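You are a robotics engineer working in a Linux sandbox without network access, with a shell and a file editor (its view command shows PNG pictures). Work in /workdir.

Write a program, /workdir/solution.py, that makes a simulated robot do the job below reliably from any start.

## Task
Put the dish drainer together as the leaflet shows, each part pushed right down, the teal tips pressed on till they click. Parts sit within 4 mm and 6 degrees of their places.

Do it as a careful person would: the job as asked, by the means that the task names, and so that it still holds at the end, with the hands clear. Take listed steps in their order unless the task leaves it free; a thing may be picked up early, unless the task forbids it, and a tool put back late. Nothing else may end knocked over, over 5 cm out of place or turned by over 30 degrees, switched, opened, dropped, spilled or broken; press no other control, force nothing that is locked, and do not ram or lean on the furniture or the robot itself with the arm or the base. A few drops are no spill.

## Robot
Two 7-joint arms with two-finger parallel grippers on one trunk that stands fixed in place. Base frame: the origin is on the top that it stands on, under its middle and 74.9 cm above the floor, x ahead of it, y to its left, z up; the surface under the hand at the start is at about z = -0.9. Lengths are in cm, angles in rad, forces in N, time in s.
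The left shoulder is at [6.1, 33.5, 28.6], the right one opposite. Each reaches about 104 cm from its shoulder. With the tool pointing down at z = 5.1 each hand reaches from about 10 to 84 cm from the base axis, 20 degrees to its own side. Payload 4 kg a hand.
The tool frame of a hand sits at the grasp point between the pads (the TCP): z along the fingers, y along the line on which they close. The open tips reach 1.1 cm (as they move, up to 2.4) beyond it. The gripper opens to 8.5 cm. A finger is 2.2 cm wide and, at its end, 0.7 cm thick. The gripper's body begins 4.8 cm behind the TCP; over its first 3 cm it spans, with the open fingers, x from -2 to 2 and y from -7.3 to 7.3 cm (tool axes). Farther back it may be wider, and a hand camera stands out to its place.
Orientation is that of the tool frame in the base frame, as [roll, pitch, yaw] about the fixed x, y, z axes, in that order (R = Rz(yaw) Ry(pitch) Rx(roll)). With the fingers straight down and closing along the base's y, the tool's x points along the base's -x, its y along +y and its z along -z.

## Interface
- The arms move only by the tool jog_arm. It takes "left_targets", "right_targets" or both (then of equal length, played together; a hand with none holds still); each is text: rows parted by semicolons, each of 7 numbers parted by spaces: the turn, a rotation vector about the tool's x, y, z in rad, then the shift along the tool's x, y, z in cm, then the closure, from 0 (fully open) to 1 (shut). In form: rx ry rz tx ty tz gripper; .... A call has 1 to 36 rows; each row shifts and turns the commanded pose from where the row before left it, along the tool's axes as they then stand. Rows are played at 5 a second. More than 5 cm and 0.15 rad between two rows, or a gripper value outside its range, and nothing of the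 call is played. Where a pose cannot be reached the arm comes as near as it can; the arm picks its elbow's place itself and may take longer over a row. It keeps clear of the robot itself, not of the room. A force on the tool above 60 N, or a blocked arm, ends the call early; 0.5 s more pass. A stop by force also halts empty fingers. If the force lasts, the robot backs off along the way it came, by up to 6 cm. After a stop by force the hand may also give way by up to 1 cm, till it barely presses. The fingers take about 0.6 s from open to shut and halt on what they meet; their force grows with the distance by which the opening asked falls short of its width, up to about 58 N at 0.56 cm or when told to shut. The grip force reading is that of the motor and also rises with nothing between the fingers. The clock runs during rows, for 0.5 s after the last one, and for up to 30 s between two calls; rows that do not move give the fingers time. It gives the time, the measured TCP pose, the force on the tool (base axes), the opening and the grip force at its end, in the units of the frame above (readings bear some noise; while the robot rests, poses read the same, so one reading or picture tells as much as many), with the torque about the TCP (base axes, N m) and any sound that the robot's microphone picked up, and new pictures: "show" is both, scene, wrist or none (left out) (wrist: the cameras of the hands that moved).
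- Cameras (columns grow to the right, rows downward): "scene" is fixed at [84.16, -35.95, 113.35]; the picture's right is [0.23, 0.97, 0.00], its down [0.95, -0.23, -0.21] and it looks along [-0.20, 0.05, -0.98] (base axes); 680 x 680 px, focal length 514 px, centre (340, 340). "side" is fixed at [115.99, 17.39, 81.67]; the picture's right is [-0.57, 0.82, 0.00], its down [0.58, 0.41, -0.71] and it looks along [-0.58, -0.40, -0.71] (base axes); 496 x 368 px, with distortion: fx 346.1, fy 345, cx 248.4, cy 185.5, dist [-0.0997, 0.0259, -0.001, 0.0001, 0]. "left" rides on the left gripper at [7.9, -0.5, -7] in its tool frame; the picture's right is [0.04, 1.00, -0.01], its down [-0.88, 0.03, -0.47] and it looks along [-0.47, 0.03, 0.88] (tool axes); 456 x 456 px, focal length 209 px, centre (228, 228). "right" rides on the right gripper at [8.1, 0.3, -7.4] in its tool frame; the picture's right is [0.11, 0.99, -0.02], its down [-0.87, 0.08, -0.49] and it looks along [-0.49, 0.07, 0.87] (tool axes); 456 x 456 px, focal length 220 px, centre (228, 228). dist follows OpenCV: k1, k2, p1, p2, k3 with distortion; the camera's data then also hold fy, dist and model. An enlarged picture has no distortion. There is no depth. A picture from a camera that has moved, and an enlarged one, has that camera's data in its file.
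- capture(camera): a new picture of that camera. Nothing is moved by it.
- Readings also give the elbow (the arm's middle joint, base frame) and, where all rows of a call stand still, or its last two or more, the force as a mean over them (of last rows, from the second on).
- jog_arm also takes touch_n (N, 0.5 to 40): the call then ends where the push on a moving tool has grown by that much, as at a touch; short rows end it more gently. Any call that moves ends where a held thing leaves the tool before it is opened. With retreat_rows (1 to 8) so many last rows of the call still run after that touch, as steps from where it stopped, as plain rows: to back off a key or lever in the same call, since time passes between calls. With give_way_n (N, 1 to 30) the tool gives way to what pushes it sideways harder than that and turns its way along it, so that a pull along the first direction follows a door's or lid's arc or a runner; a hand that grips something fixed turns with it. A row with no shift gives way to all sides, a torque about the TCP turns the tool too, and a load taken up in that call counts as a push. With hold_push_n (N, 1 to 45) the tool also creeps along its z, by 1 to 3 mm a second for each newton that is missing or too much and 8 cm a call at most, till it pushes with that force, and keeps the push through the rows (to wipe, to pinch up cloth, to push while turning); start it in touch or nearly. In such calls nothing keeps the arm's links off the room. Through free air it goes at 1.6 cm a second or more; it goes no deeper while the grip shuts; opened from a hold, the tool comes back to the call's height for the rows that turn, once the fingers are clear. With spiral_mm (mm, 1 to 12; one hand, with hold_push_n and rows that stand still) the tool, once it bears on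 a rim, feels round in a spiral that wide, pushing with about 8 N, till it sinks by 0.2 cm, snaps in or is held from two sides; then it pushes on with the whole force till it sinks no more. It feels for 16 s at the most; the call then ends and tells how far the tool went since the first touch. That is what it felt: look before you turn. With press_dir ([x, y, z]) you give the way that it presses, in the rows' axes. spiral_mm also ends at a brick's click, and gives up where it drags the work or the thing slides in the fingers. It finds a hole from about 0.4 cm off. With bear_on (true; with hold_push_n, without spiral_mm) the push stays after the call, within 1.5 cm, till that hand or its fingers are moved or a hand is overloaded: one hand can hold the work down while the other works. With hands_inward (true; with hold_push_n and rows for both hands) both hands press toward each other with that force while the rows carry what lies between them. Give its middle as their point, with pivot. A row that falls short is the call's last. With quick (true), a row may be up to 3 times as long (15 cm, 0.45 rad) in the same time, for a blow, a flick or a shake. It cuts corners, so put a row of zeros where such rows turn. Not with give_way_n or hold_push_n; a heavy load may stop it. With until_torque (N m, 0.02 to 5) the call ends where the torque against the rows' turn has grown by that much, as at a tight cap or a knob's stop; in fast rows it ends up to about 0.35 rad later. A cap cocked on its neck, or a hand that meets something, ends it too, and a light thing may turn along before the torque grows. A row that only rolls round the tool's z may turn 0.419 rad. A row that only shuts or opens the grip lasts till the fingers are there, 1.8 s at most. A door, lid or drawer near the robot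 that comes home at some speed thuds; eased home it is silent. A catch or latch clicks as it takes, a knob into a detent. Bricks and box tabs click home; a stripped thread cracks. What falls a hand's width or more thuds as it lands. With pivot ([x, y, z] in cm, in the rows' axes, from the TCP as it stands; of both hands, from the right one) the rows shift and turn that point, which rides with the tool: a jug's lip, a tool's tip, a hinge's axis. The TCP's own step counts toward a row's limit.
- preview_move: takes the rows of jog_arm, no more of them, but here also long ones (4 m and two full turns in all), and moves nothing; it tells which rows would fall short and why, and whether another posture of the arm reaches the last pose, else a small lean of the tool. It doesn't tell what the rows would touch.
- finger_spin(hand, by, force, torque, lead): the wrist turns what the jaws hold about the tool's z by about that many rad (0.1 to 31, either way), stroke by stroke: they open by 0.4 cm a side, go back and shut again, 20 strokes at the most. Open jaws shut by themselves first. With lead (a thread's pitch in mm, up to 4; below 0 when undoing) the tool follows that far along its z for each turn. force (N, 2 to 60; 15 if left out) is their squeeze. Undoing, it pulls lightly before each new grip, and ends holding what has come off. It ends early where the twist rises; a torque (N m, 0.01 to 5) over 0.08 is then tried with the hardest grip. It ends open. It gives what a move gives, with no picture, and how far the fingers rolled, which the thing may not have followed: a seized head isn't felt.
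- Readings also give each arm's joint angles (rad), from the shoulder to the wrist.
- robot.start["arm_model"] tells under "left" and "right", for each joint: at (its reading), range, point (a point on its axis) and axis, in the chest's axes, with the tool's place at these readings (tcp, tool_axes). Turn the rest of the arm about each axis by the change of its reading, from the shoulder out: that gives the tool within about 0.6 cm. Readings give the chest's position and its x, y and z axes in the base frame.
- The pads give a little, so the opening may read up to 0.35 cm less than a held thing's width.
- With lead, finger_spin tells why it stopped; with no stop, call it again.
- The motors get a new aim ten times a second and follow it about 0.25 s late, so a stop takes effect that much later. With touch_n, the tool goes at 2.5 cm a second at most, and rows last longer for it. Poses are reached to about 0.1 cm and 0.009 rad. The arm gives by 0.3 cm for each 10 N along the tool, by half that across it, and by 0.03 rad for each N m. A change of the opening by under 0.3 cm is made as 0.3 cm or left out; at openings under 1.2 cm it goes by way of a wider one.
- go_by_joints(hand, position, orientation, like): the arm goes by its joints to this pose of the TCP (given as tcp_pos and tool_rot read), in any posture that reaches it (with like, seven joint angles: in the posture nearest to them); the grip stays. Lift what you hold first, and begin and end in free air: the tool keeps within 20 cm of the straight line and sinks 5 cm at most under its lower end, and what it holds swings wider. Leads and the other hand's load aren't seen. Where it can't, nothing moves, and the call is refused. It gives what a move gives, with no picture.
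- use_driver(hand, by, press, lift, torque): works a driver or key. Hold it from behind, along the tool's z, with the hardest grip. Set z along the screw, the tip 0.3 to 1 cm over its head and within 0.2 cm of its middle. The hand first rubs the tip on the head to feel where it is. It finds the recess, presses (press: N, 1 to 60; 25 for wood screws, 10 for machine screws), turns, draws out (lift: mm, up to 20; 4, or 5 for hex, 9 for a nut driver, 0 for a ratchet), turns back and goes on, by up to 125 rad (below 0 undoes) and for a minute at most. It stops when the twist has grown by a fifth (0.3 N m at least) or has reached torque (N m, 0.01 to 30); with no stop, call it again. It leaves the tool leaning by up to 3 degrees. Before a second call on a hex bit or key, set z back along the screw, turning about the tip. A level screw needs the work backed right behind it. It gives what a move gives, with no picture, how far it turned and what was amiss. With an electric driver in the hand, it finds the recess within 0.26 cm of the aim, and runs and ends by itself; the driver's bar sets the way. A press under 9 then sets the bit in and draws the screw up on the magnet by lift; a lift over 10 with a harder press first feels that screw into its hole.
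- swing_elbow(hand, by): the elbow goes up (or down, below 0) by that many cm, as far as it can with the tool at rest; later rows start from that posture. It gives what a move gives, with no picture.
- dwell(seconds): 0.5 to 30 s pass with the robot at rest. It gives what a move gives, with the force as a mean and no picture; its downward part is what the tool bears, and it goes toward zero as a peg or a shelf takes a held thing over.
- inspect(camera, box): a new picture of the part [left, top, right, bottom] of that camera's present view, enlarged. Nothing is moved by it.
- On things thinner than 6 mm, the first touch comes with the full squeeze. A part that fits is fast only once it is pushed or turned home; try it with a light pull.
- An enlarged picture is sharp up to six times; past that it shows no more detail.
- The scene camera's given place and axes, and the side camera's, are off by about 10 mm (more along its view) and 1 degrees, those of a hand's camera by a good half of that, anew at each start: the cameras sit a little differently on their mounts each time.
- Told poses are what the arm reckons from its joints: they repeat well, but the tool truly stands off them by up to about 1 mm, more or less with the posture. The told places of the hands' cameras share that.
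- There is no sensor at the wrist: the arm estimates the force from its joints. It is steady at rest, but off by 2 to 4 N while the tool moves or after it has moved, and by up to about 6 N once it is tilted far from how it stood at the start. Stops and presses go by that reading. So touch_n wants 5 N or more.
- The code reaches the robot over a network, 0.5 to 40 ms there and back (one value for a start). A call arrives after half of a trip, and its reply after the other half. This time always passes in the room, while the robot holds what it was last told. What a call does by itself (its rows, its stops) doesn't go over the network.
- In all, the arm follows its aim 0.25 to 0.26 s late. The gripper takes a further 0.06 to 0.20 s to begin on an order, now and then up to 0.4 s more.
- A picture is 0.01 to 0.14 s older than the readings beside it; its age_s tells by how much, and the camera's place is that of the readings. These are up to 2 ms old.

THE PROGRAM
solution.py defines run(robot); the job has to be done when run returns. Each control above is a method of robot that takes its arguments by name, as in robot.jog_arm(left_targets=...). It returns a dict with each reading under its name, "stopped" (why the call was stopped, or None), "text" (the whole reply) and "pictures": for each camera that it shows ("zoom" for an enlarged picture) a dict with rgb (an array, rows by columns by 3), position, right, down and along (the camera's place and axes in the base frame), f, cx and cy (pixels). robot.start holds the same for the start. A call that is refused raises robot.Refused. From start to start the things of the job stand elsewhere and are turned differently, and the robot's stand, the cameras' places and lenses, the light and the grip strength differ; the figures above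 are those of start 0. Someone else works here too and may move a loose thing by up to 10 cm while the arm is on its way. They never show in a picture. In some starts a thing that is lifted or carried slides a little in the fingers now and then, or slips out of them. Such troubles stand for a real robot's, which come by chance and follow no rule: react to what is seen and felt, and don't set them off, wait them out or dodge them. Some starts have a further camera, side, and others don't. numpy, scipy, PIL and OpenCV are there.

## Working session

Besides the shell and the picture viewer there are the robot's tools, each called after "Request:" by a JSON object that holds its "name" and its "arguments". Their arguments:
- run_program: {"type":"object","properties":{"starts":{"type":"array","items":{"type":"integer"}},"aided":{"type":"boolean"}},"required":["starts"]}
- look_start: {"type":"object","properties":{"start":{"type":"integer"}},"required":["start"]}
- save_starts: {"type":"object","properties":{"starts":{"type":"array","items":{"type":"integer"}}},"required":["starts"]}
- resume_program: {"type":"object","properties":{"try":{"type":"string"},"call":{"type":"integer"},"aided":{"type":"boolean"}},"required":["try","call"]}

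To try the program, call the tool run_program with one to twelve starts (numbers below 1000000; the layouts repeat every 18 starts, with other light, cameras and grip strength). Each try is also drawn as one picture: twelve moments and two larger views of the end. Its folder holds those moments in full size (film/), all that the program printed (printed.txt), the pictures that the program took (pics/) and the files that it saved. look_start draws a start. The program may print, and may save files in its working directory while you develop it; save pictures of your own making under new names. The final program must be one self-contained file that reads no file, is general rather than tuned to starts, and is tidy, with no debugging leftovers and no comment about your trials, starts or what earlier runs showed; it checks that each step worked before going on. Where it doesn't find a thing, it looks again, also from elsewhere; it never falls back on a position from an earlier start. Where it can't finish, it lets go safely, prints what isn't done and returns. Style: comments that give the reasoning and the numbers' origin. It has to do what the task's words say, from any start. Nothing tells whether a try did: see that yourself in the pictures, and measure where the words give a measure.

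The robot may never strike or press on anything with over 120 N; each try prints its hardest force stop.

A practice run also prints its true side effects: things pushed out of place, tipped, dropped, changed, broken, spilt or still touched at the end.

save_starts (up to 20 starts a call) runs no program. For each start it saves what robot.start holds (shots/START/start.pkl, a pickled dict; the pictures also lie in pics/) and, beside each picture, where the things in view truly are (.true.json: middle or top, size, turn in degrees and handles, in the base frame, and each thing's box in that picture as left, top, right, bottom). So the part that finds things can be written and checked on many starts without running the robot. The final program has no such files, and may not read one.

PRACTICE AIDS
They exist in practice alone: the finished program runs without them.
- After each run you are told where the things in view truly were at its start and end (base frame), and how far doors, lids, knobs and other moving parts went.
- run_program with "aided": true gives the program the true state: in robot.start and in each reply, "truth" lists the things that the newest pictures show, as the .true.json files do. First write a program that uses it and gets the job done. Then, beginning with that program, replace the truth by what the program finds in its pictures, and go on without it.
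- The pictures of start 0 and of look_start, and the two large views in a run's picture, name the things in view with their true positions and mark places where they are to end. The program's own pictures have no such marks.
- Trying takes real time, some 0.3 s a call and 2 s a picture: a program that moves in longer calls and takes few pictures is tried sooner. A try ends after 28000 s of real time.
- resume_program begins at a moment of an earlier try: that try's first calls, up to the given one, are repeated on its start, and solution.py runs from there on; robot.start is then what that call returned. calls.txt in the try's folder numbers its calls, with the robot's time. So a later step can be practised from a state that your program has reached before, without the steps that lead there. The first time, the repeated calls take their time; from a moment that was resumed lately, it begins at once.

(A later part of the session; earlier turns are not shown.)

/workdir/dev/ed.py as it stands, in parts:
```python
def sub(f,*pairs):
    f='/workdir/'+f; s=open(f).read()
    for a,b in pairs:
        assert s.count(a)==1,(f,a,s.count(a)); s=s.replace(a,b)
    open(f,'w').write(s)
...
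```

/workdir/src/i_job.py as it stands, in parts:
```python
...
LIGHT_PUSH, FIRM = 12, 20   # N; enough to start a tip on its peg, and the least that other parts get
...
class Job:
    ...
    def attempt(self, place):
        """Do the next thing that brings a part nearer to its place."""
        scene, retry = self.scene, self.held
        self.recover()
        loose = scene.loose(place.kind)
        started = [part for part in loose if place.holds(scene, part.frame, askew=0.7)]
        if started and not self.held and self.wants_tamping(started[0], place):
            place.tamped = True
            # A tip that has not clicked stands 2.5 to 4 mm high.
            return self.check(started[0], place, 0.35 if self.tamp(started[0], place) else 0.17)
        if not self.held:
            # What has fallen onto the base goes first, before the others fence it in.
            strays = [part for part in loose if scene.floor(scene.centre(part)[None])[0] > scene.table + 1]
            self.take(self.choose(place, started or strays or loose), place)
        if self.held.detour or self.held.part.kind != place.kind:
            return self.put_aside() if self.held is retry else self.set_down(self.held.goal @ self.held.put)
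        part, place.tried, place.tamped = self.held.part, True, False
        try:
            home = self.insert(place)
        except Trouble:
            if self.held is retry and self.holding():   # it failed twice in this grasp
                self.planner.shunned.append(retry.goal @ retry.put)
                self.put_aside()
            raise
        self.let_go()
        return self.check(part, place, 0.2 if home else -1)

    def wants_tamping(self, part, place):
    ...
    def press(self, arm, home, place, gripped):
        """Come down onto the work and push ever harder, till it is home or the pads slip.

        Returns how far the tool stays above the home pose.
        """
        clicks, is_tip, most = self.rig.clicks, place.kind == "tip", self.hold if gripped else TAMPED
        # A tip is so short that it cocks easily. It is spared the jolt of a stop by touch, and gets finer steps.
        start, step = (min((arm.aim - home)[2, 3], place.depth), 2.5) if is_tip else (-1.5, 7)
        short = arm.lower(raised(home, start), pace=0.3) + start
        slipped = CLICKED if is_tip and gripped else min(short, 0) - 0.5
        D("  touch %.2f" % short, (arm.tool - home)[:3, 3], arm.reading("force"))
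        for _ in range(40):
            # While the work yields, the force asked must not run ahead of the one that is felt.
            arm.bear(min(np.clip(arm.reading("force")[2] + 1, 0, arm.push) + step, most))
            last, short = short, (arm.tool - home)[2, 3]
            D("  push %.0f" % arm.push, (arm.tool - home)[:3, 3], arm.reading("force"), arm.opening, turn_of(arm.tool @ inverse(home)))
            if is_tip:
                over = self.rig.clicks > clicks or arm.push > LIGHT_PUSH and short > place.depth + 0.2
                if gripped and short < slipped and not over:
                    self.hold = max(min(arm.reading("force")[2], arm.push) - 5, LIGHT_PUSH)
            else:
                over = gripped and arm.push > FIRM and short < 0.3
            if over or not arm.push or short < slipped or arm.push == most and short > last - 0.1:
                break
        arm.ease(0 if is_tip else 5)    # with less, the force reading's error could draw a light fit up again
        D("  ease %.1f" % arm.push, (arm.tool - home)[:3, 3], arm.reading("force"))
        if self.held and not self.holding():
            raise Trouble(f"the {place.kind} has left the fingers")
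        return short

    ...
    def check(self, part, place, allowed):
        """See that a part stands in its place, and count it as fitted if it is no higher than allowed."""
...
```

View /workdir/runs/043_start70/film.png

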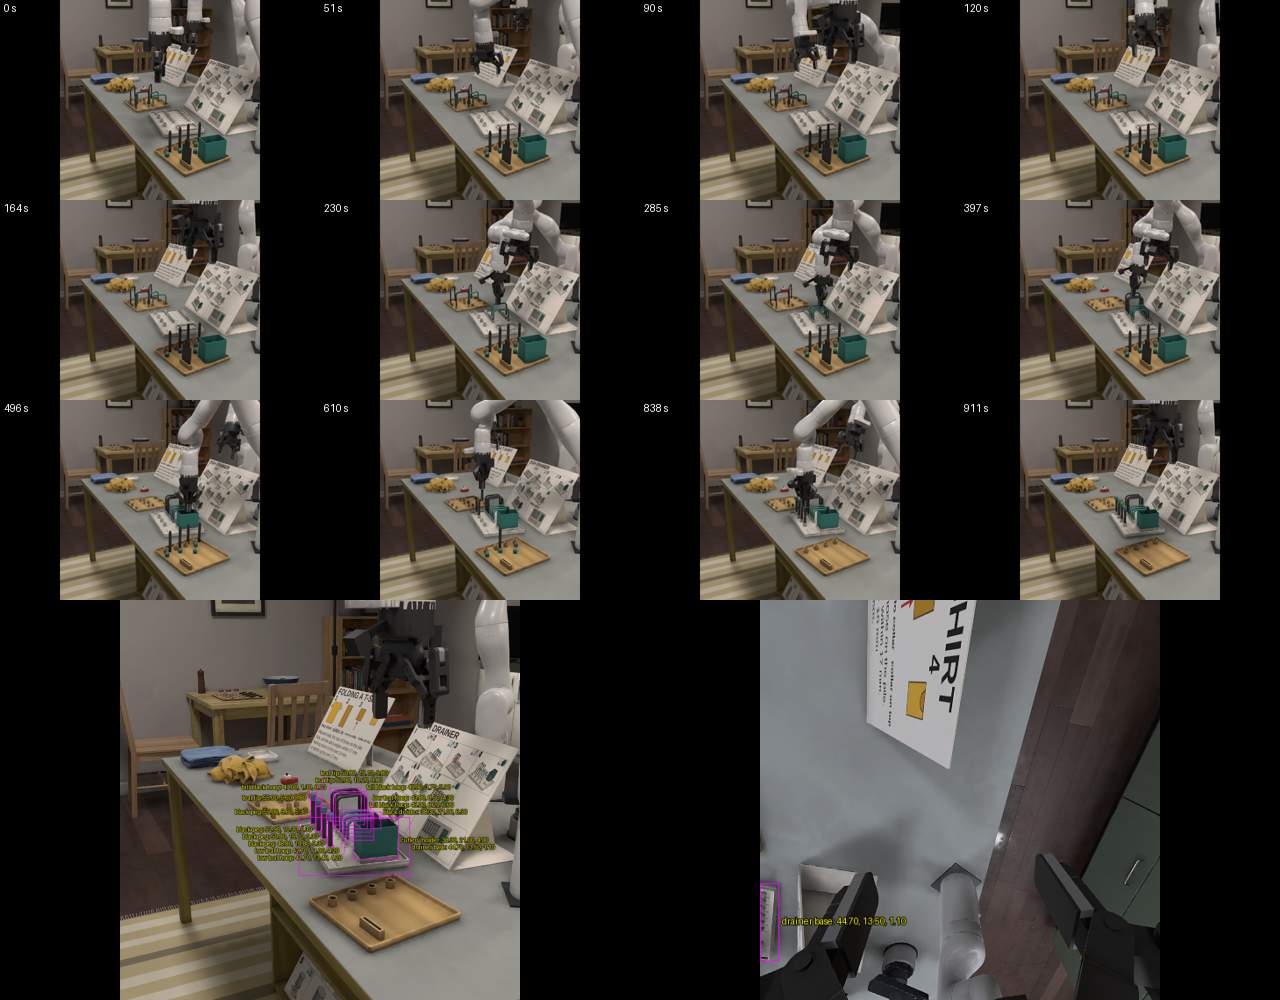

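```bash
cd /workdir && cat src/d_scene.py
```

```text
# --------------------------------------------------------------------------
# What is believed about the table, and how pictures correct it.
# --------------------------------------------------------------------------

FROM_GUESS = [0.6, 0.5, 0.4, 0.3, 0.2, 0.1]     # edge search ranges, round by round
FROM_NEAR = [0.3, 0.2, 0.12, 0.08]


def leeway(across, up, tilt, yaw, pivot=None):
    """How far a pose may be off: six deviations, in the axes of a pivot given relative to the thing."""
    return np.array([across, across, up, tilt, tilt, yaw]), np.eye(4) if pivot is None else pivot


def evidence(share, count):
    """How much a fit speaks for a pose: edges found count for it, edges missed against it."""
    return count * (share - 0.5)


class Scene:
    """The things found so far, the kit's scale and the cameras' calibration."""

    def __init__(self):
        self.things, self.places = [], leaflet()
        self.scale = 1.0
        self.clutter = {}   # for each side, balls in what has been seen on the table besides the kit
        self.mounts = {camera: np.eye(4) for camera in ("left", "right")}
        self.brackets = {}  # each hand camera's told pose in its tool frame

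    def all(self, *kinds):
        return [thing for thing in self.things if thing.kind in kinds]

    @property
    def base(self):
        return self.all("base")[0]

    @property
    def table(self):
        return self.base.frame[2, 3]

    def loose(self, *kinds):
        return [part for part in self.all(*kinds or KIT) if not part.place and not part.hand]

    def besides(self, thing):
        return [other for other in self.things if other is not thing and not other.hand]

    def middle(self, kind):
        """A part's middle, as a pose in its own frame."""
        return pose((0, 0, HEIGHT[kind] * self.scale / 2))

    def centre(self, part):
        return (part.frame @ self.middle(part.kind))[:3, 3]

    def floor(self, points):
        """The height of the table, or of a tray's or the base's floor, under each point."""
        heights = np.full(len(points), self.table)
        for flat in self.all(*FLAT_KINDS):
            half = self.shape(flat).half[0]
            heights[(abs(apply(inverse(flat.frame), points)[:, :2]) < half[:2]).all(1)] += 2 * half[2]
        return heights

    def above_floor(self, thing):
        balls = self.balls([thing], 0.4)
        return (balls[:, 2] - balls[:, 3] - self.floor(balls[:, :3])).min()

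    def leaflet_top(self, points):
        """How high the leaflet may stand at each point.

        It is propped up between the robot and the base, 42 cm wide, and leans back by 30 degrees
        to a height of 26 cm. The bounds leave it 8 cm of play to either side.
        """
        back, aside = (self.base.frame[:2, 3] - points[:, :2]).T
        return self.table + np.minimum(np.minimum(1.75 * (back - 9), 26), 6 * (34 - abs(aside)))

    def put(self, thing, frame, staying=()):
        """Give a thing a new pose; the base takes its fitted parts along."""
        for part in self.things:
            if part.place and thing in self.all("base") and part not in staying:
                part.frame = frame @ inverse(thing.frame) @ part.frame
        thing.frame = pose(frame[:3, 3], turn_of(frame))     # or rounding errors would compound from fit to fit

    def balls(self, things, step):
        return np.concatenate([np.zeros((0, 4))] + [self.shape(thing).skin(step) for thing in things])

    def overlap(self, thing):
        """The share of a thing that would lie within other things; but a tip may have a peg in it."""
        others = Shape.joined([self.shape(t) for t in self.besides(thing) if (thing.kind, t.kind) != ("tip", "peg")])
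        balls = self.balls([thing], 1.0)
        return np.mean(others.distance(balls[:, :3]) < np.maximum(0.3 * balls[:, 3], balls[:, 3] - 0.3))

    def supported(self, thing):
        """Whether a thing rests on the table or on another; the parts drawn on the leaflet hang in the air."""
        others, balls = Shape.joined([self.shape(t) for t in self.besides(thing)]), self.balls([thing], 1.0)
        return (np.minimum(others.distance(balls[:, :3]), balls[:, 2] - self.table) - balls[:, 3]).min() < 0.9

    def hand(self, side, opening):
        return hand_shape(opening, self.brackets[side] @ self.mounts[side])

    @staticmethod
    def frame_in(thing, view):
        return view.tools[thing.hand] @ thing.frame if thing.hand else thing.frame

    def shape(self, thing, frame=None):
        scale = 1.0 if thing.kind == "pads" else self.scale
        return SHAPES[thing.kind].at(thing.frame if frame is None else frame, scale)

    def edges(self, thing, view):
        shapes = [self.shape(t, self.frame_in(t, view)) for t in [thing] + [t for t in self.things if t is not thing]]
        step = max(5 * view.pixel_at(shapes[0].centre), 0.15)
        return Edges(shapes[0], shapes[1:] + [view.robot] * (thing.kind != "pads"), view.eye, step, view)

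    def fit(self, free, views, reaches, sway=0.0, mount=None, scale=False, hunt=()):
        """Move things until their edges lie on those in the views (robust least squares).

        free maps each thing to its leeway, or to None if it only serves as a reference.
        reaches are the distances, round by round, out to which edges are sought.
        sway lets each camera station but the first shift by about that much: the arms'
        own reckoning is off by a millimetre. mount is (camera, deviations), to calibrate it.
        The things in hunt are first tried all over their leeway.
        Returns for each thing the share of its edges that were found, and their number.
        """
        deviations = {thing: spec[0] for thing, spec in free.items() if spec}
        if sway:
            deviations.update({view.station: np.repeat([sway, sway / 100], 3) for view in views
                               if mount or view.station != views[0].station})
        if mount:
            deviations["mount"] = mount[1]
        if scale:
            deviations["scale"] = np.full(6, 0.03)
        column = {key: slice(6 * i, 6 * i + 6) for i, key in enumerate(deviations)}
        prior = np.concatenate([[], *deviations.values()]) ** -2.0
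        total = np.zeros(len(prior))
        # A camera's corrections count from its told pose, a thing's from where it was believed to be.
        so_far = {view.station: view.shift for view in views} | ({"mount": self.mounts[mount[0]]} if mount else {})
        for key in so_far.keys() & column.keys():
            total[column[key]] = np.r_[so_far[key][:3, 3], turn_of(so_far[key])]

        def advance(key, step):
            """Apply a step to one of the unknowns: the scale, a mount, a thing or a station."""
            total[column[key]] += step
            move = pose(*step.reshape(2, 3))
            if key == "scale":
                self.scale *= 1 + step[0]
            elif key == "mount":
                self.mounts[mount[0]] = self.mounts[mount[0]] @ move
            elif key in free:
                self.put(key, key.frame @ about(free[key][1], move), free)
            for view in views:
                if view.station == key:
                    view.shift = view.shift @ move

        for thing in hunt:
            advance(thing, self.best_step(thing, free[thing], views))
        for reach in reaches:
            matrix, vector = np.diag(prior), -prior * total
            for view, (thing, spec) in itertools.product(views, free.items()):
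                edges = self.edges(thing, view)
                if len(edges) < 6:
                    continue
                miss, clear = edges.measure(reach)
                # Neighbouring points err alike, so a picture counts as 40 points at most.
                weight = (clear / (1 + (miss / (0.3 * reach + 0.5 * view.pixel_at(edges.place))) ** 2)
                          / (0.01 + 0.1 * reach) ** 2 / max(1, len(edges) / 40))
                slope = np.zeros((len(edges), len(prior)))
                frame = self.frame_in(thing, view)
                if spec:
                    slope[:, column[thing]] = edges.slope(frame @ spec[1])
                if view.station in column:
                    slope[:, column[view.station]] = -edges.slope(view.frame)
                if mount and view.camera == mount[0]:
                    slope[:, column["mount"]] = -edges.slope(view.frame)
                if scale and spec:
                    slope[:, column["scale"].start] = ((edges.place - frame[:3, 3]) * edges.out).sum(1)
                matrix += slope.T @ (slope * weight[:, None])
                vector += slope.T @ (miss * weight)
            steps = np.linalg.solve(matrix, vector)
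            for key, part in column.items():
                advance(key, steps[part])
        return {thing: self.match(thing, views) for thing in free}

    def best_step(self, thing, spec, views, reach=2.0, cell=0.04):
        """The shift and turn within a leeway that puts most of a thing's edges on clear ones.

        Glints and shadows add false edges, on which a plain fit can catch. So many steps are
        drawn at random, and the best of them are scattered afresh ever more narrowly.
        """
        grid = np.arange(-reach, reach, cell)
        slopes, clears = [np.zeros((1, 6))], [np.zeros((1, len(grid)))]
        for view in views:
            edges = self.edges(thing, view)
            if len(edges):
                offsets, contrast = edges.scan(reach + 0.1)
                contrast = np.maximum(contrast[:, np.searchsorted(offsets, grid - (offsets[1] - offsets[0]) / 2)], 0)
                slopes.append(edges.slope(self.frame_in(thing, view) @ spec[1]))
                clears.append(contrast ** 2 / (contrast ** 2 + edges.faint ** 2))
        every = 1 + sum(map(len, slopes)) // 400
        slope, clear = np.concatenate(slopes)[::every], np.concatenate(clears)[::every]
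        random, steps = np.random.default_rng(0), np.zeros((50, 6))
        for scatter, blur in ((1, 0.15), (0.35, 0.1), (0.15, 0.06)):
            steps = np.r_[steps, steps.repeat(40, 0) + random.normal(0, scatter, (2000, 6)) * spec[0]]
            table = ndimage.gaussian_filter1d(ndimage.maximum_filter1d(clear, 3), blur / cell)
            cells = np.clip(np.round((steps @ slope.T + reach) / cell).astype(int), 0, len(grid) - 1)
            score = table[np.arange(len(slope)), cells].mean(1) - 0.005 * ((steps / spec[0]) ** 2).sum(1)
            steps = steps[np.argsort(-score)[:50]]
        return steps[0]

    def locate(self, thing, spec, views):
        """Hunt for one thing and fit it. Returns the share of its edges found, and their number."""
        return self.fit({thing: spec}, views, FROM_NEAR, hunt=[thing])[thing]

    def match(self, thing, views):
        """The share of a thing's edges that the views show within a millimetre, and their number."""
        found = [np.zeros(0)]
        for view in views:
            edges = self.edges(thing, view)
            if len(edges):
                miss, clear = edges.measure(0.2)
                shown = (clear > 0.4) & (abs(miss) < max(0.1, 0.8 * view.pixel_at(edges.place)))
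                found.append(shown[~edges.rim] if thing.hand else shown)    # rims fade in the hand's shadow
        found = np.concatenate(found)
        return found.sum() / max(len(found), 1), len(found)
```

```bash
cd /workdir && for r in 043_start70 043_start73; do echo $r; grep -E " touch [-0-9]| push | ease |CHECK.*hoop|TAMP" runs/$r/dev.txt | awk '$1<440 || /CHECK/' | sed -E 's/ +/ /g; s/base \[.*//' | cut -c1-80; done
```

```text
043_start70
 192.9 #146 touch 1.04 [0.016 0.026 1.037] [-0.5, -2.4, -1.4]
 194.4 #147 push 7 [-0.004 0.046 0.907] [0.1, -0.7, 5.4] 0.72 [-0.002 0.005 0.00
 195.9 #148 push 13 [-0.054 0.066 0.767] [-0.3, 0.0, 9.9] 0.72 [-0.003 -0.003 0.
 197.4 #149 push 18 [-0.074 0.116 0.187] [-1.4, -0.9, 11.0] 0.72 [ 0.005 -0.01 0
 199.1 #150 push 19 [-0.054 0.126 0.037] [-1.3, -1.1, 18.4] 0.72 [ 0.003 -0.006 
 200.6 #151 push 26 [-0.024 0.126 0.007] [-1.7, -2.4, 27.2] 0.72 [ 0.002 -0.001 
 202.1 #152 ease 0.0 [-0.014 0.116 0.007] [-0.5, -1.3, 3.9]
 207.5 #160 CHECK 0.94 0 [ 0.023 0.064 -0.005] tilt 0.024 low hoop 
 235.4 #182 touch 0.87 [-0.026 0.053 0.868] [0.2, -0.6, -2.3]
 236.9 #183 push 7 [-0.066 -0.007 0.778] [-2.3, -1.9, 5.9] 0.76 [-0.001 0.002 0.
 238.4 #184 push 14 [-0.046 0.043 0.538] [-1.2, 0.9, 10.5] 0.76 [ 0.001 0.003 -0
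 240.0 #185 push 18 [-0.096 0.043 -0.002] [-2.2, -0.2, 16.6] 0.76 [ 0.004 -0.001
 241.5 #186 push 25 [-0.066 0.043 -0.022] [-2.4, -1.6, 25.8] 0.76 [-0. 0.004 0. 
 243.0 #187 ease 0.0 [-0.066 0.043 -0.022] [-1.5, -1.9, 4.5]
 248.6 #195 CHECK 0.96 0 [ 0.01 0.06 -0.002] tilt 0.018 low hoop 
 276.4 #217 touch 1.22 [0.046 0.018 1.216] [1.4, 0.4, -0.9]
 277.9 #218 push 7 [ 0.026 -0.012 1.206] [1.4, 0.2, 6.6] 0.76 [ 0.002 0.004 -0.0
 279.4 #219 push 14 [0.036 0.028 1.176] [1.9, -0.2, 13.7] 0.76 [-0.003 0.004 -0.
 280.9 #220 push 21 [0.046 0.038 0.946] [1.4, -0.9, 20.7] 0.76 [-0.006 0.011 -0.
 282.4 #221 push 28 [ 0.056 -0.012 0.706] [1.9, -0.6, 26.0] 0.76 [-0.004 0.011 -
 283.9 #222 push 31 [ 0.126 -0.102 0.186] [0.8, -0.9, 27.9] 0.76 [-0.004 0.016 -
 285.4 #223 ease 0.0 [ 0.056 -0.072 0.166] [-0.2, -2.4, 5.3]
 290.8 #231 CHECK 0.97 0 [-0.042 -0.057 0.18 ] tilt 0.015 low hoop 
 316.1 #253 touch 1.25 [0.047 0.038 1.252] [0.2, -0.5, -0.3]
 317.7 #254 push 7 [ 0.027 -0.012 1.242] [0.4, 0.1, 6.2] 0.72 [-0. 0.003 0. ]
 319.2 #255 push 14 [0.017 0.018 1.152] [0.7, 0.7, 12.4] 0.72 [-0.003 0.006 0.00
 320.7 #256 push 20 [ 0.087 -0.052 0.822] [-0.7, -1.7, 18.6] 0.72 [-0.004 0.005 
 322.3 #257 push 27 [ 0.117 -0.192 0.552] [1.1, -2.0, 22.1] 0.72 [-0.005 -0.002 
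 323.8 #258 push 30 [ 0.137 -0.232 0.352] [-0.1, -3.2, 28.9] 0.72 [-0.007 -0.006
 325.3 #259 push 31 [ 0.447 -0.102 0.002] [4.9, 0.4, 28.6] 0.72 [-0.005 -0.003 -
 326.8 #260 ease 0.0 [ 0.357 -0.112 0.012] [3.0, -0.4, 6.0]
 332.0 #268 CHECK 0.96 0 [ 0.093 -0.148 0.145] tilt 0.044 tall hoop 
 358.5 #290 touch 1.08 [-0.069 0.058 1.079] [0.3, -0.5, -1.5]
 360.0 #291 push 7 [-0.059 0.038 0.999] [-1.2, -0.5, 4.7] 0.72 [ 0.002 0.004 -0.
 361.5 #292 push 13 [-0.019 0.018 0.789] [-0.6, -0.6, 10.7] 0.72 [ 0.001 0.006 -
 363.0 #293 push 19 [-0.039 0.078 0.429] [-1.8, -0.3, 15.6] 0.72 [ 0.006 -0. -0.
 364.5 #294 push 24 [-0.089 -0.002 -0.031] [-2.0, -0.7, 21.3] 0.72 [ 0.006 -0.01
 366.0 #295 ease 0.0 [-0.019 -0.012 -0.011] [-2.8, -2.0, 5.3]
 371.1 #303 CHECK 0.97 0 [0.004 0.025 0. ] tilt 0.013 tall hoop 
 397.8 #324 touch 1.04 [-0.035 0.04 1.043] [0.2, -1.9, 1.0]
 399.3 #325 push 7 [-0.035 0.01 1.043] [-0.1, -2.1, 8.2] 0.72 [-0.003 0.005 -0.0
 400.8 #326 push 14 [0.005 0.01 0.903] [0.7, -0.9, 11.7] 0.72 [-0.001 0.01 -0. ]
 402.3 #327 push 20 [-0.005 0.03 0.423] [0.0, 0.6, 14.4] 0.72 [ 0.001 0.001 -0.0
 403.8 #328 push 22 [0.105 0.08 0.003] [0.0, 0.5, 20.3] 0.72 [ 0. 0.008 -0. ]
 405.3 #329 ease 0.0 [0.055 0.07 0.013] [1.0, -0.4, 5.0]
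 410.6 #337 CHECK 0.96 0 [0.021 0.034 0.054] tilt 0.021 tall hoop 
 877.3 #737 CHECK 0.95 0 [ 0.108 -0.006 0.088] tilt 0.010 tall hoop 
 877.3 #737 CHECK 0.92 0 [ 0.009 -0.029 0.001] tilt 0.005 tall hoop 
 877.3 #737 CHECK 0.95 0 [ 0.174 -0.036 0.148] tilt 0.028 tall hoop 
 877.3 #737 CHECK 0.96 0 [ 0.035 -0.03 0.112] tilt 0.018 low hoop 
 877.3 #737 CHECK 0.94 0 [ 0.021 0.037 -0.009] tilt 0.014 low hoop 
 877.3 #737 CHECK 0.96 0 [ 0.006 0.042 -0.012] tilt 0.018 low hoop 
043_start73
 192.2 #145 touch 0.69 [-0.02 0.087 0.709] [-2.3, 0.2, 0.5]
 193.7 #146 push 7 [-0.05 0.057 0.699] [-3.7, 1.1, 7.1] 0.76 [ 0.002 -0.001 0.00
 195.2 #147 push 14 [ 0.07 -0.083 0.069] [1.2, 1.5, 9.4] 0.76 [ 0.001 0.006 -0.0
 196.7 #148 push 17 [ 0.06 -0.063 0.059] [-1.1, 0.7, 18.0] 0.76 [ 0.001 0.001 -0
 198.3 #149 push 24 [0.04 0.017 0.029] [-0.9, 0.5, 24.2] 0.76 [ 0.001 -0.005 -0.
 199.8 #150 ease 0.0 [0.04 0.027 0.019] [-0.2, 1.1, 3.5]
 205.9 #158 CHECK 0.97 0 [-0.064 -0.067 0.108] tilt 0.025 low hoop 
 235.2 #180 touch 0.92 [-0.01 0.069 0.919] [-2.2, 3.2, 0.2]
 236.7 #181 push 7 [-0.05 0.039 0.909] [-2.7, 2.5, 7.6] 0.76 [-0.001 -0.003 0.00
 238.2 #182 push 14 [-0.06 -0.021 0.679] [-0.5, 3.1, 11.8] 0.76 [-0.003 -0.008 -
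 239.7 #183 push 20 [ 0.12 -0.161 -0.001] [-0.3, 2.1, 17.9] 0.76 [-0.003 -0.001 
 241.2 #184 push 26 [ 0.12 -0.151 -0.011] [-0.2, 2.8, 25.0] 0.76 [-0.006 -0.007 
 242.8 #185 ease 0.0 [ 0.11 -0.171 -0.011] [-0.8, 3.1, 3.1]
 247.7 #193 CHECK 0.97 0 [-0.076 0.086 0.159] tilt 0.040 low hoop 
 247.7 #193 === TAMP 1 low hoop right
 252.4 #198 CHECK 0.99 0 [-0.076 0.059 0.182] tilt 0.038 low hoop 
 260.5 #201 touch 0.03 [0.046 0.024 0.031] [-2.4, 1.1, 0.3]
 262.0 #202 push 7 [0.046 0.034 0.021] [-1.0, 1.0, 6.8] 0.0 [-0. -0.004 0.004]
 263.5 #203 push 14 [-0.014 -0.016 0.021] [-2.3, 0.7, 12.7] 0.0 [ 0.002 -0.005 0
 265.0 #204 push 21 [-0.014 -0.026 0.001] [-2.5, 1.0, 19.3] 0.0 [0.003 0.001 0.0
 266.6 #205 push 27 [-0.184 0.074 -0.139] [-3.3, 1.4, 26.6] 0.0 [0.003 0.005 0.0
 268.1 #206 push 34 [-0.234 0.084 -0.169] [-2.6, 2.8, 32.6] 0.0 [ 0.005 -0. 0.00
 269.6 #207 push 41 [-0.224 0.094 -0.169] [-3.9, 1.5, 40.2] 0.0 [0.003 0.003 0.0
 271.1 #208 push 44 [-0.224 0.094 -0.179] [-4.9, 1.0, 44.2] 0.0 [0.002 0.001 0.0
 272.7 #209 ease 0.0 [-0.234 -0.006 -0.149] [-2.1, 2.3, 5.3]
 275.5 #215 CHECK 0.97 0 [0.05 0.06 0.025] tilt 0.020 low hoop 
 305.5 #237 touch 0.00 [0.026 0.01 0.001] [-1.0, 3.5, 1.9]
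 307.0 #238 push 7 [0.026 0. 0.001] [-0.9, 3.3, 8.3] 0.79 [0.002 0.003 0.001]
 308.6 #239 push 14 [ 0.016 -0.01 0.001] [0.2, 3.6, 15.2] 0.79 [0.003 0.002 0.00
 310.1 #240 push 21 [ 0.016 -0.01 -0.009] [-1.5, 4.3, 21.6] 0.79 [ 0.004 -0.002 
 311.6 #241 ease 0.0 [ 0.016 -0.02 -0.009] [-0.2, 3.4, 5.8]
 317.3 #249 CHECK 0.95 0 [ 0.02 0.026 -0.025] tilt 0.005 low hoop 
 344.2 #271 touch 0.88 [0.067 0.05 0.876] [-1.2, 1.8, -1.7]
 345.7 #272 push 7 [0.007 0.04 0.686] [-0.5, 2.0, 4.7] 0.76 [-0.003 -0.003 -0.00
 347.2 #273 push 13 [-0.063 -0.04 0.386] [1.8, 1.0, 8.5] 0.76 [-0.003 -0.005 -0.
 348.7 #274 push 16 [-0.063 -0.03 0.016] [-2.3, 0.8, 15.1] 0.76 [-0.005 -0.005 -
 350.3 #275 push 23 [-0.013 -0.04 -0.014] [-1.4, 1.4, 22.0] 0.76 [-0.006 0.001 -
 351.8 #276 ease 0.0 [-0.013 -0.06 -0.014] [-1.5, 0.6, 6.1]
 357.1 #284 CHECK 0.95 0 [0.005 0.062 0.004] tilt 0.004 tall hoop 
 386.4 #308 touch 0.91 [0.072 0.094 0.912] [1.3, 0.1, -1.3]
 388.0 #309 push 7 [0.022 0.054 0.812] [0.7, 1.2, 4.4] 0.76 [-0.001 -0.005 0.004
 389.5 #310 push 12 [-0.018 -0.006 0.592] [2.4, 1.1, 10.5] 0.76 [-0.001 -0.002 0
 391.0 #311 push 18 [-0.158 -0.006 0.032] [-2.6, 0.8, 16.9] 0.76 [-0.004 -0.004 
 392.6 #312 push 25 [-0.068 0.004 0.012] [-1.4, 1.1, 24.8] 0.76 [-0.002 -0. 0.00
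 394.1 #313 ease 0.0 [-0.038 0.014 0.022] [-0.4, 0.6, 4.1]
 398.8 #321 CHECK 0.99 0 [0.072 0.043 0.053] tilt 0.009 tall hoop 
 424.1 #342 touch 0.94 [-0.042 0.063 0.938] [-0.7, 0.0, 0.7]
 425.6 #343 push 7 [-0.042 0.003 0.938] [-2.7, 1.1, 6.8] 0.76 [ 0.002 -0.001 -0.
 427.1 #344 push 14 [-0.062 0.023 0.718] [-1.9, 0.3, 9.8] 0.76 [ 0.001 -0.008 -0
 428.7 #345 push 18 [ 0.038 -0.097 0.178] [2.1, 2.0, 11.8] 0.76 [ 0.003 0.008 -0
 430.2 #346 push 20 [ 0.178 -0.077 0.008] [1.6, -0.1, 20.2] 0.76 [ 0.002 -0.001 
 431.7 #347 push 27 [ 0.138 -0.047 -0.012] [-0.5, 1.4, 26.0] 0.76 [ 0.002 -0.005
 433.3 #348 ease 0.0 [ 0.138 -0.037 -0.012] [-0.2, 1.8, 5.2]
 438.6 #356 CHECK 0.98 0 [-0.084 0.059 0.094] tilt 0.033 tall hoop 
1006.2 #804 CHECK 0.91 0 [-0.122 0.041 0.129] tilt 0.029 tall hoop 
1006.2 #804 CHECK 0.90 0 [0.052 0.039 0.074] tilt 0.013 tall hoop 
1006.2 #804 CHECK 0.94 0 [0.004 0.044 0.032] tilt 0.006 tall hoop 
1006.2 #804 CHECK 0.93 0 [-0.006 0.02 -0.001] tilt 0.002 low hoop 
1006.2 #804 CHECK 0.94 0 [-0.003 0.055 0.005] tilt 0.013 low hoop 
1006.2 #804 CHECK 0.97 0 [-0.098 0.001 0.125] tilt 0.028 low hoop 
```

```bash
cd /workdir/dev && python3 - <<'EOF'
from ed import sub
sub('src/i_job.py',
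('''        return self.check(part, place, 0.2 if home else -1)
''','''        # Parts that are right down measure within 1 mm of it, and the small tips within 2; others get tamped.
        return self.check(part, place, -1 if not home else 0.2 if part.kind == "tip" else 0.11)
'''),
('''arm.push > FIRM and short < 0.3''','''arm.push > FIRM and short < 0.12'''))
EOF
cd /workdir && bash dev/build.sh && python3 dev/lint.py
```

```text
(no output)
```

Request:
{"name": "run_program", "arguments": {"starts": [74,75,76,77,78,79,81,82]}}

```text
start 74: the program ran to its end; ended at 1665 s after 1346 calls; force stops 1, the hardest at 60 N; side effects: dr peg0 on the floor; picture: runs/044_start74/film.png
truly, at the start (base frame, cm): drainer base middle [42.2, 2.1, 0.8], turned 84.0 degrees; tall black hoop middle [58.5, -34.1, 4.7], turned 156.0 degrees; tall black hoop middle [44.1, -32.7, 4.7], turned 48.0 degrees; tall black hoop middle [45.3, -26.9, 4.7], turned -106.0 degrees; low teal hoop middle [52.1, -24.5, 3.1], turned -75.0 degrees; low teal hoop middle [47.0, -38.0, 3.1], turned 59.0 degrees; low teal hoop middle [53.9, -31.3, 3.1], turned 116.0 degrees; black peg middle [56.8, 29.2, 4.2], turned 178.0 degrees; black peg middle [50.5, 29.9, 4.2], turned 10.0 degrees; black peg middle [46.2, 30.1, 4.2], turned -125.0 degrees; black peg middle [43.2, 30.9, 4.2], turned -161.0 degrees; cutlery holder middle [48.3, 41.1, 3.8], turned 93.0 degrees; black divider middle [59.5, 38.3, 4.7], turned 73.0 degrees; teal tip middle [58.4, 32.7, 0.6], turned 27.0 degrees; teal tip middle [52.5, 33.9, 0.6], turned -62.0 degrees; teal tip middle [48.3, 34.7, 0.6], turned 58.0 degrees
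truly, at the end (base frame, cm): drainer base middle [42.2, 2.1, 0.8], turned 84.0 degrees; tall black hoop middle [38.2, -9.6, 5.5], turned 84.0 degrees; tall black hoop middle [38.4, -6.9, 5.6], turned 84.0 degrees; tall black hoop middle [38.7, -4.3, 5.5], turned -96.0 degrees; low teal hoop middle [39.5, 3.5, 3.9], turned -96.0 degrees; low teal hoop middle [39.0, -1.7, 3.9], turned 84.0 degrees; low teal hoop middle [39.3, 0.9, 3.9], turned 84.0 degrees; black peg middle [16.3, 114.2, -74.1], turned -169.0 degrees; black peg middle [47.7, -4.6, 5.0], turned -26.0 degrees; black peg middle [48.3, 0.5, 5.0], turned -161.0 degrees; black peg middle [47.2, -9.8, 5.0], turned 148.0 degrees; cutlery holder middle [40.3, 11.8, 4.6], turned 84.0 degrees; black divider middle [40.3, 11.8, 6.0], turned -95.0 degrees; teal tip middle [48.3, 0.5, 9.4], turned 51.0 degrees; teal tip middle [47.7, -4.6, 9.4], turned -12.0 degrees; teal tip middle [47.1, -9.8, 9.4], turned 121.0 degrees
Trying anew, as the tip does not stand in its place.
Trying anew, as the peg is not seen where it was.
Trying anew, as the peg is not seen where it was.
Trying anew, as the peg is not seen where it was.
Trying anew, as the peg is not seen where it was.
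Trying anew, as the peg is not seen where it was.
Trying anew, as the peg is not seen where it was.
Trying anew, as the peg is not seen where it was.
Trying anew, as the peg is not seen where it was.
Trying anew, as the peg is not seen where it was.
Trying anew, as the peg is not seen where it was.
Giving up, as a tip could not be fitted.
Not fitted: 1 x tip

start 75: the program ran to its end; ended at 1045 s after 811 calls; force stops 0; side effects: none; picture: runs/044_start75/film.png
truly, at the start (base frame, cm): drainer base middle [56.9, 0.9, 1.4], turned 101.0 degrees; tall black hoop middle [65.4, -32.2, 5.4], turned -102.0 degrees; tall black hoop middle [73.8, -27.8, 5.4], turned 165.0 degrees; tall black hoop middle [59.7, -21.8, 5.4], turned 111.0 degrees; low teal hoop middle [71.6, -24.1, 3.7], turned 164.0 degrees; low teal hoop middle [64.0, -26.0, 3.7], turned -48.0 degrees; low teal hoop middle [68.3, -20.0, 3.7], turned -59.0 degrees; black peg middle [67.6, 29.2, 4.9], turned -153.0 degrees; black peg middle [60.0, 31.2, 4.9], turned -98.0 degrees; black peg middle [54.8, 27.4, 4.9], turned 107.0 degrees; black peg middle [50.4, 27.9, 4.9], turned 154.0 degrees; cutlery holder middle [53.7, 39.6, 4.4], turned 137.0 degrees; black divider middle [63.1, 42.2, 5.5], turned 103.0 degrees; teal tip middle [62.7, 33.8, 1.2], turned 30.0 degrees; teal tip middle [59.9, 35.0, 1.2], turned -79.0 degrees; teal tip middle [54.9, 33.1, 1.2], turned 75.0 degrees
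truly, at the end (base frame, cm): drainer base middle [56.9, 0.9, 1.4], turned 101.0 degrees; tall black hoop middle [55.9, -9.1, 6.3], turned -79.0 degrees; tall black hoop middle [56.5, -11.8, 6.3], turned 101.0 degrees; tall black hoop middle [55.4, -6.5, 6.3], turned 101.0 degrees; low teal hoop middle [54.9, -3.8, 4.6], turned 101.0 degrees; low teal hoop middle [54.3, -1.2, 4.6], turned -79.0 degrees; low teal hoop middle [53.8, 1.4, 4.6], turned -78.0 degrees; black peg middle [64.3, -4.0, 5.7], turned 173.0 degrees; black peg middle [65.4, -9.2, 5.7], turned -132.0 degrees; black peg middle [62.3, 6.4, 5.7], turned 87.0 degrees; black peg middle [63.3, 1.2, 5.7], turned 120.0 degrees; cutlery holder middle [52.1, 9.8, 5.3], turned 101.0 degrees; black divider middle [52.1, 9.8, 6.7], turned -79.0 degrees; teal tip middle [64.3, -4.0, 10.3], turned 71.0 degrees; teal tip middle [63.4, 1.1, 10.3], turned -22.0 degrees; teal tip middle [65.3, -9.3, 10.3], turned 101.0 degrees
Trying anew, as the divider is no longer where it was.
The dish drainer is put together.

start 76: the program ran to its end; ended at 987 s after 744 calls; force stops 0; side effects: none; picture: runs/044_start76/film.png
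truly, at the start (base frame, cm): drainer base middle [60.7, -4.0, 1.1], turned 100.0 degrees; tall black hoop middle [69.9, -44.1, 5.5], turned -58.0 degrees; tall black hoop middle [75.5, -35.0, 5.5], turned -74.0 degrees; tall black hoop middle [63.1, -33.1, 5.5], turned 139.0 degrees; low teal hoop middle [78.8, -39.3, 3.6], turned 137.0 degrees; low teal hoop middle [65.3, -38.1, 3.6], turned -11.0 degrees; low teal hoop middle [71.9, -26.5, 3.6], turned 159.0 degrees; black peg middle [69.5, 20.2, 4.9], turned -50.0 degrees; black peg middle [65.1, 21.0, 4.9], turned -43.0 degrees; black peg middle [58.9, 19.0, 4.9], turned 123.0 degrees; black peg middle [54.2, 16.8, 4.9], turned -31.0 degrees; cutlery holder middle [54.1, 29.1, 4.4], turned 16.0 degrees; black divider middle [67.6, 33.3, 5.5], turned 105.0 degrees; teal tip middle [70.3, 24.9, 0.9], turned -41.0 degrees; teal tip middle [63.5, 25.0, 0.9], turned -139.0 degrees; teal tip middle [58.0, 21.8, 0.9], turned -155.0 degrees
truly, at the end (base frame, cm): drainer base middle [60.5, -4.1, 1.1], turned 100.0 degrees; tall black hoop middle [59.2, -14.9, 6.4], turned -80.0 degrees; tall black hoop middle [59.7, -17.7, 6.4], turned -80.0 degrees; tall black hoop middle [58.7, -12.0, 6.4], turned 100.0 degrees; low teal hoop middle [58.3, -9.2, 4.6], turned 100.0 degrees; low teal hoop middle [57.7, -6.3, 4.6], turned -80.0 degrees; low teal hoop middle [57.3, -3.4, 4.6], turned 100.0 degrees; black peg middle [66.5, 1.7, 5.8], turned -57.0 degrees; black peg middle [67.5, -4.0, 5.8], turned -63.0 degrees; black peg middle [68.4, -9.6, 5.8], turned 101.0 degrees; black peg middle [69.4, -15.1, 5.8], turned -66.0 degrees; cutlery holder middle [55.6, 5.6, 5.3], turned 100.0 degrees; black divider middle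 [55.6, 5.7, 6.9], turned 100.0 degrees; teal tip middle [66.5, 1.7, 10.7], turned 42.0 degrees; teal tip middle [67.5, -4.0, 10.7], turned -115.0 degrees; teal tip middle [68.4, -9.6, 10.7], turned 110.0 degrees
The dish drainer is put together.

start 77: the program ran to its end; ended at 1434 s after 1088 calls; force stops 0; side effects: none; picture: runs/044_start77/film.png
truly, at the start (base frame, cm): drainer base middle [46.0, -3.8, 0.7], turned 94.0 degrees; tall black hoop middle [46.9, -35.3, 4.9], turned 56.0 degrees; tall black hoop middle [54.9, -43.0, 4.9], turned -133.0 degrees; tall black hoop middle [58.2, -31.1, 4.9], turned 30.0 degrees; low teal hoop middle [55.5, -40.2, 3.1], turned -128.0 degrees; low teal hoop middle [43.3, -39.4, 3.1], turned 57.0 degrees; low teal hoop middle [46.7, -27.3, 3.1], turned -104.0 degrees; black peg middle [62.9, 19.1, 4.3], turned 67.0 degrees; black peg middle [57.5, 17.5, 4.3], turned -89.0 degrees; black peg middle [52.2, 18.1, 4.3], turned 49.0 degrees; black peg middle [48.3, 16.9, 4.3], turned -173.0 degrees; cutlery holder middle [53.5, 32.3, 3.9], turned -94.0 degrees; black divider middle [63.8, 30.5, 4.9], turned 88.0 degrees; teal tip middle [62.9, 23.2, 0.6], turned -172.0 degrees; teal tip middle [59.2, 21.5, 0.6], turned 156.0 degrees; teal tip middle [54.9, 21.7, 0.6], turned 61.0 degrees
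truly, at the end (base frame, cm): drainer base middle [46.2, -4.2, 0.7], turned 95.0 degrees; tall black hoop middle [43.7, -11.5, 5.9], turned 95.0 degrees; tall black hoop middle [44.1, -14.3, 5.9], turned -85.0 degrees; tall black hoop middle [44.3, -17.0, 5.8], turned 95.0 degrees; low teal hoop middle [43.6, -8.8, 4.0], turned -85.0 degrees; low teal hoop middle [43.3, -6.0, 4.0], turned 95.0 degrees; low teal hoop middle [43.1, -3.2, 4.1], turned -85.0 degrees; black peg middle [52.8, -4.6, 5.2], turned 39.0 degrees; black peg middle [53.2, -10.1, 5.2], turned -114.0 degrees; black peg middle [53.7, -15.4, 5.2], turned 25.0 degrees; black peg middle [52.3, 0.8, 5.2], turned 160.0 degrees; cutlery holder middle [42.3, 5.5, 4.8], turned -85.0 degrees; black divider middle [42.3, 5.5, 6.2], turned 95.0 degrees; teal tip middle [53.1, -10.1, 9.9], turned -107.0 degrees; teal tip middle [52.8, -4.6, 9.9], turned 159.0 degrees; teal tip middle [52.3, 0.8, 9.9], turned 166.0 degrees
Trying anew, as the right arm stopped in row 15 (right hand): the held thing left the tool; the commanded pose is now the measured one.
Trying anew, as the left arm stopped in row 4 (left hand): the held thing left the tool; the commanded pose is now the measured one.
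Trying anew, as the left arm stopped in row 6 (left hand): the held thing left the tool; the commanded pose is now the measured one.
Trying anew, as the left arm stopped in row 5 (left hand): the held thing left the tool; the commanded pose is now the measured one.
Trying anew, as the left arm stopped in row 4 (left hand): the held thing left the tool; the commanded pose is now the measured one.
The dish drainer is put together.

start 78: the program ran to its end; ended at 991 s after 755 calls; force stops 0; side effects: none; picture: runs/044_start78/film.png
truly, at the start (base frame, cm): drainer base middle [48.2, -2.1, 1.4], turned -23.0 degrees; tall black hoop middle [40.1, -40.9, 5.4], turned -153.0 degrees; tall black hoop middle [49.4, -42.8, 5.4], turned -29.0 degrees; tall black hoop middle [47.1, -50.3, 5.4], turned -120.0 degrees; low teal hoop middle [43.7, -35.7, 3.7], turned 61.0 degrees; low teal hoop middle [38.0, -45.6, 3.7], turned -146.0 degrees; low teal hoop middle [53.8, -37.5, 3.7], turned 46.0 degrees; black peg middle [60.5, 10.5, 4.9], turned -144.0 degrees; black peg middle [53.6, 13.4, 4.9], turned -84.0 degrees; black peg middle [50.3, 15.9, 4.9], turned 10.0 degrees; black peg middle [49.8, 19.0, 4.9], turned 171.0 degrees; cutlery holder middle [57.2, 25.9, 4.4], turned 158.0 degrees; black divider middle [66.5, 21.1, 5.5], turned 57.0 degrees; teal tip middle [63.6, 15.8, 1.2], turned -155.0 degrees; teal tip middle [58.4, 18.5, 1.2], turned -27.0 degrees; teal tip middle [55.4, 18.3, 1.2], turned 42.0 degrees
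truly, at the end (base frame, cm): drainer base middle [48.2, -2.1, 1.4], turned -24.0 degrees; tall black hoop middle [40.6, 4.4, 6.3], turned -24.0 degrees; tall black hoop middle [38.1, 5.5, 6.3], turned -23.0 degrees; tall black hoop middle [43.0, 3.3, 6.3], turned -23.0 degrees; low teal hoop middle [50.4, 0.1, 4.6], turned 156.0 degrees; low teal hoop middle [48.0, 1.2, 4.6], turned -24.0 degrees; low teal hoop middle [45.5, 2.3, 4.6], turned 156.0 degrees; black peg middle [35.1, -3.3, 5.8], turned -138.0 degrees; black peg middle [39.9, -5.4, 5.8], turned -123.0 degrees; black peg middle [44.8, -7.5, 5.8], turned 16.0 degrees; black peg middle [49.7, -9.6, 5.8], turned 149.0 degrees; cutlery holder middle [58.3, -3.2, 5.3], turned -24.0 degrees; black divider middle [58.3, -3.2, 6.7], turned -24.0 degrees; teal tip middle [49.7, -9.6, 10.3], turned -117.0 degrees; teal tip middle [44.8, -7.5, 10.3], turned 37.0 degrees; teal tip middle [35.1, -3.3, 10.3], turned 93.0 degrees
The dish drainer is put together.

start 79: the program ran to its end; ended at 3012 s after 2134 calls; force stops 0; side effects: none; picture: runs/044_start79/film.png
truly, at the start (base frame, cm): drainer base middle [40.5, -18.2, 0.9], turned 79.0 degrees; tall black hoop middle [40.9, -60.6, 4.8], turned -33.0 degrees; tall black hoop middle [43.4, -55.1, 4.8], turned -95.0 degrees; tall black hoop middle [41.7, -50.2, 4.8], turned -127.0 degrees; low teal hoop middle [50.6, -60.8, 3.2], turned 75.0 degrees; low teal hoop middle [51.9, -54.9, 3.2], turned 19.0 degrees; low teal hoop middle [51.9, -49.0, 3.2], turned -148.0 degrees; black peg middle [62.4, -1.3, 4.3], turned 36.0 degrees; black peg middle [57.8, -0.2, 4.3], turned -62.0 degrees; black peg middle [54.6, 1.9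, 4.3], turned -96.0 degrees; black peg middle [48.6, 2.0, 4.3], turned 177.0 degrees; cutlery holder middle [55.2, 11.5, 3.9], turned 48.0 degrees; black divider middle [64.7, 10.3, 4.9], turned 77.0 degrees; teal tip middle [61.8, 4.1, 0.7], turned -122.0 degrees; teal tip middle [57.3, 2.7, 0.7], turned 143.0 degrees; teal tip middle [53.3, 6.4, 0.7], turned -106.0 degrees
truly, at the end (base frame, cm): drainer base middle [35.8, -17.5, 0.9], turned 26.0 degrees; tall black hoop middle [26.0, -19.1, 5.7], turned 26.0 degrees; tall black hoop middle [23.6, -20.3, 5.7], turned -154.0 degrees; tall black hoop middle [28.4, -18.0, 5.7], turned -154.0 degrees; low teal hoop middle [35.6, -14.5, 4.0], turned 26.0 degrees; low teal hoop middle [30.8, -16.8, 4.0], turned 26.0 degrees; low teal hoop middle [33.2, -15.6, 4.1], turned -154.0 degrees; black peg middle [62.7, -1.3, 4.3], turned 36.0 degrees; black peg middle [58.1, -0.2, 4.3], turned -62.0 degrees; black peg middle [54.8, 1.9, 4.3], turned -96.0 degrees; black peg middle [48.9, 1.9, 4.3], turned 178.0 degrees; cutlery holder middle [42.5, -9.7, 5.9], turned -14.0 degrees; black divider middle [42.5, -9.7, 8.5], turned 165.0 degrees; teal tip middle [62.0, 4.1, 0.7], turned -122.0 degrees; teal tip middle [57.5, 2.7, 0.7], turned 143.0 degrees; teal tip middle [53.5, 6.4, 0.7], turned -105.0 degrees
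Trying anew, as the holder is no longer where it was.
Trying anew, as the holder does not stand in its place.
Trying anew, as a tip near the divider has been moved.
Trying anew, as the divider does not go in.
Trying anew, as the divider does not stand in its place.
Trying anew, as no divider was found that can be taken.
Trying anew, as no divider was found that can be taken.
Trying anew, as no divider was found that can be taken.
Trying anew, as no divider was found that can be taken.
Trying anew, as no divider was found that can be taken.
Trying anew, as no divider was found that can be taken.
Trying anew, as no divider was found that can be taken.
Trying anew, as no divider was found that can be taken.
Giving up, as a divider could not be fitted.
Not fitted: 1 x divider, 4 x peg, 4 x tip

start 81: the program ran to its end; ended at 893 s after 718 calls; force stops 0; side effects: none; picture: runs/044_start81/film.png
truly, at the start (base frame, cm): drainer base middle [48.1, 2.8, 1.2], turned 89.0 degrees; tall black hoop middle [55.2, -17.9, 5.3], turned -128.0 degrees; tall black hoop middle [42.3, -24.3, 5.3], turned -61.0 degrees; tall black hoop middle [55.4, -25.2, 5.3], turned 72.0 degrees; low teal hoop middle [44.7, -32.0, 3.6], turned 74.0 degrees; low teal hoop middle [44.3, -19.5, 3.6], turned 116.0 degrees; low teal hoop middle [53.7, -29.7, 3.6], turned -88.0 degrees; black peg middle [59.9, 26.9, 4.7], turned -36.0 degrees; black peg middle [55.9, 27.4, 4.7], turned -116.0 degrees; black peg middle [52.5, 24.9, 4.7], turned -117.0 degrees; black peg middle [44.1, 28.8, 4.7], turned -12.0 degrees; cutlery holder middle [50.4, 37.6, 4.3], turned -103.0 degrees; black divider middle [61.5, 37.8, 5.3], turned 84.0 degrees; teal tip middle [60.4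, 31.5, 1.0], turned 140.0 degrees; teal tip middle [55.7, 30.5, 1.0], turned -53.0 degrees; teal tip middle [53.0, 29.2, 1.0], turned 44.0 degrees
truly, at the end (base frame, cm): drainer base middle [47.9, 2.6, 1.2], turned 89.0 degrees; tall black hoop middle [44.6, -9.9, 6.2], turned -91.0 degrees; tall black hoop middle [44.8, -4.4, 6.2], turned -91.0 degrees; tall black hoop middle [44.7, -7.1, 6.2], turned 88.0 degrees; low teal hoop middle [44.9, 3.9, 4.5], turned 89.0 degrees; low teal hoop middle [44.8, -1.6, 4.5], turned 89.0 degrees; low teal hoop middle [44.9, 1.1, 4.5], turned -92.0 degrees; black peg middle [54.4, 6.9, 5.6], turned -68.0 degrees; black peg middle [54.4, 1.5, 5.6], turned -147.0 degrees; black peg middle [54.0, -9.3, 5.6], turned -149.0 degrees; black peg middle [54.2, -3.9, 5.6], turned -44.0 degrees; cutlery holder middle [45.1, 12.6, 5.2], turned -91.0 degrees; black divider middle [45.1, 12.6, 6.6], turned -91.0 degrees; teal tip middle [54.4, 1.5, 10.3], turned 168.0 degrees; teal tip middle [54.2, -3.9, 10.3], turned -10.0 degrees; teal tip middle [54.4, 6.9, 10.3], turned 73.0 degrees
The dish drainer is put together.

start 82: the program ran to its end; ended at 1060 s after 798 calls; force stops 0; side effects: none; picture: runs/044_start82/film.png
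truly, at the start (base frame, cm): drainer base middle [49.2, -2.9, 1.2], turned 88.0 degrees; tall black hoop middle [53.6, -42.0, 5.5], turned -97.0 degrees; tall black hoop middle [65.5, -37.8, 5.5], turned -123.0 degrees; tall black hoop middle [53.6, -34.6, 5.5], turned -66.0 degrees; low teal hoop middle [63.1, -31.2, 3.7], turned 92.0 degrees; low teal hoop middle [61.8, -27.2, 3.7], turned 101.0 degrees; low teal hoop middle [52.7, -28.4, 3.7], turned -59.0 degrees; black peg middle [68.1, 21.8, 5.0], turned 20.0 degrees; black peg middle [59.4, 21.4, 5.0], turned 163.0 degrees; black peg middle [56.5, 20.4, 5.0], turned -88.0 degrees; black peg middle [51.3, 20.7, 5.0], turned 129.0 degrees; cutlery holder middle [56.3, 32.9, 4.5], turned 114.0 degrees; black divider middle [67.3, 32.8, 5.6], turned 87.0 degrees; teal tip middle [67.0, 27.6, 1.0], turned 149.0 degrees; teal tip middle [62.8, 24.6, 1.0], turned 19.0 degrees; teal tip middle [55.8, 26.0, 1.0], turned 82.0 degrees
truly, at the end (base frame, cm): drainer base middle [49.2, -3.1, 1.2], turned 89.0 degrees; tall black hoop middle [45.9, -10.6, 6.5], turned -91.0 degrees; tall black hoop middle [45.9, -13.5, 6.5], turned 89.0 degrees; tall black hoop middle [45.8, -16.5, 6.5], turned 89.0 degrees; low teal hoop middle [46.0, -7.6, 4.7], turned 89.0 degrees; low teal hoop middle [46.1, -1.8, 4.7], turned 89.0 degrees; low teal hoop middle [46.0, -4.8, 4.7], turned -91.0 degrees; black peg middle [56.1, 1.4, 5.9], turned 4.0 degrees; black peg middle [55.9, -9.9, 5.9], turned 117.0 degrees; black peg middle [56.0, -4.2, 5.9], turned -104.0 degrees; black peg middle [55.7, -15.6, 5.9], turned 98.0 degrees; cutlery holder middle [46.3, 7.4, 5.4], turned 89.0 degrees; black divider middle [46.3, 7.4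, 6.9], turned -91.0 degrees; teal tip middle [56.0, -4.2, 10.8], turned -108.0 degrees; teal tip middle [55.7, -15.6, 10.8], turned 62.0 degrees; teal tip middle [55.9, -9.9, 10.8], turned 141.0 degrees
Trying anew, as the right arm stopped in row 5 (right hand): the held thing left the tool; the commanded pose is now the measured one.
The dish drainer is put together.
```

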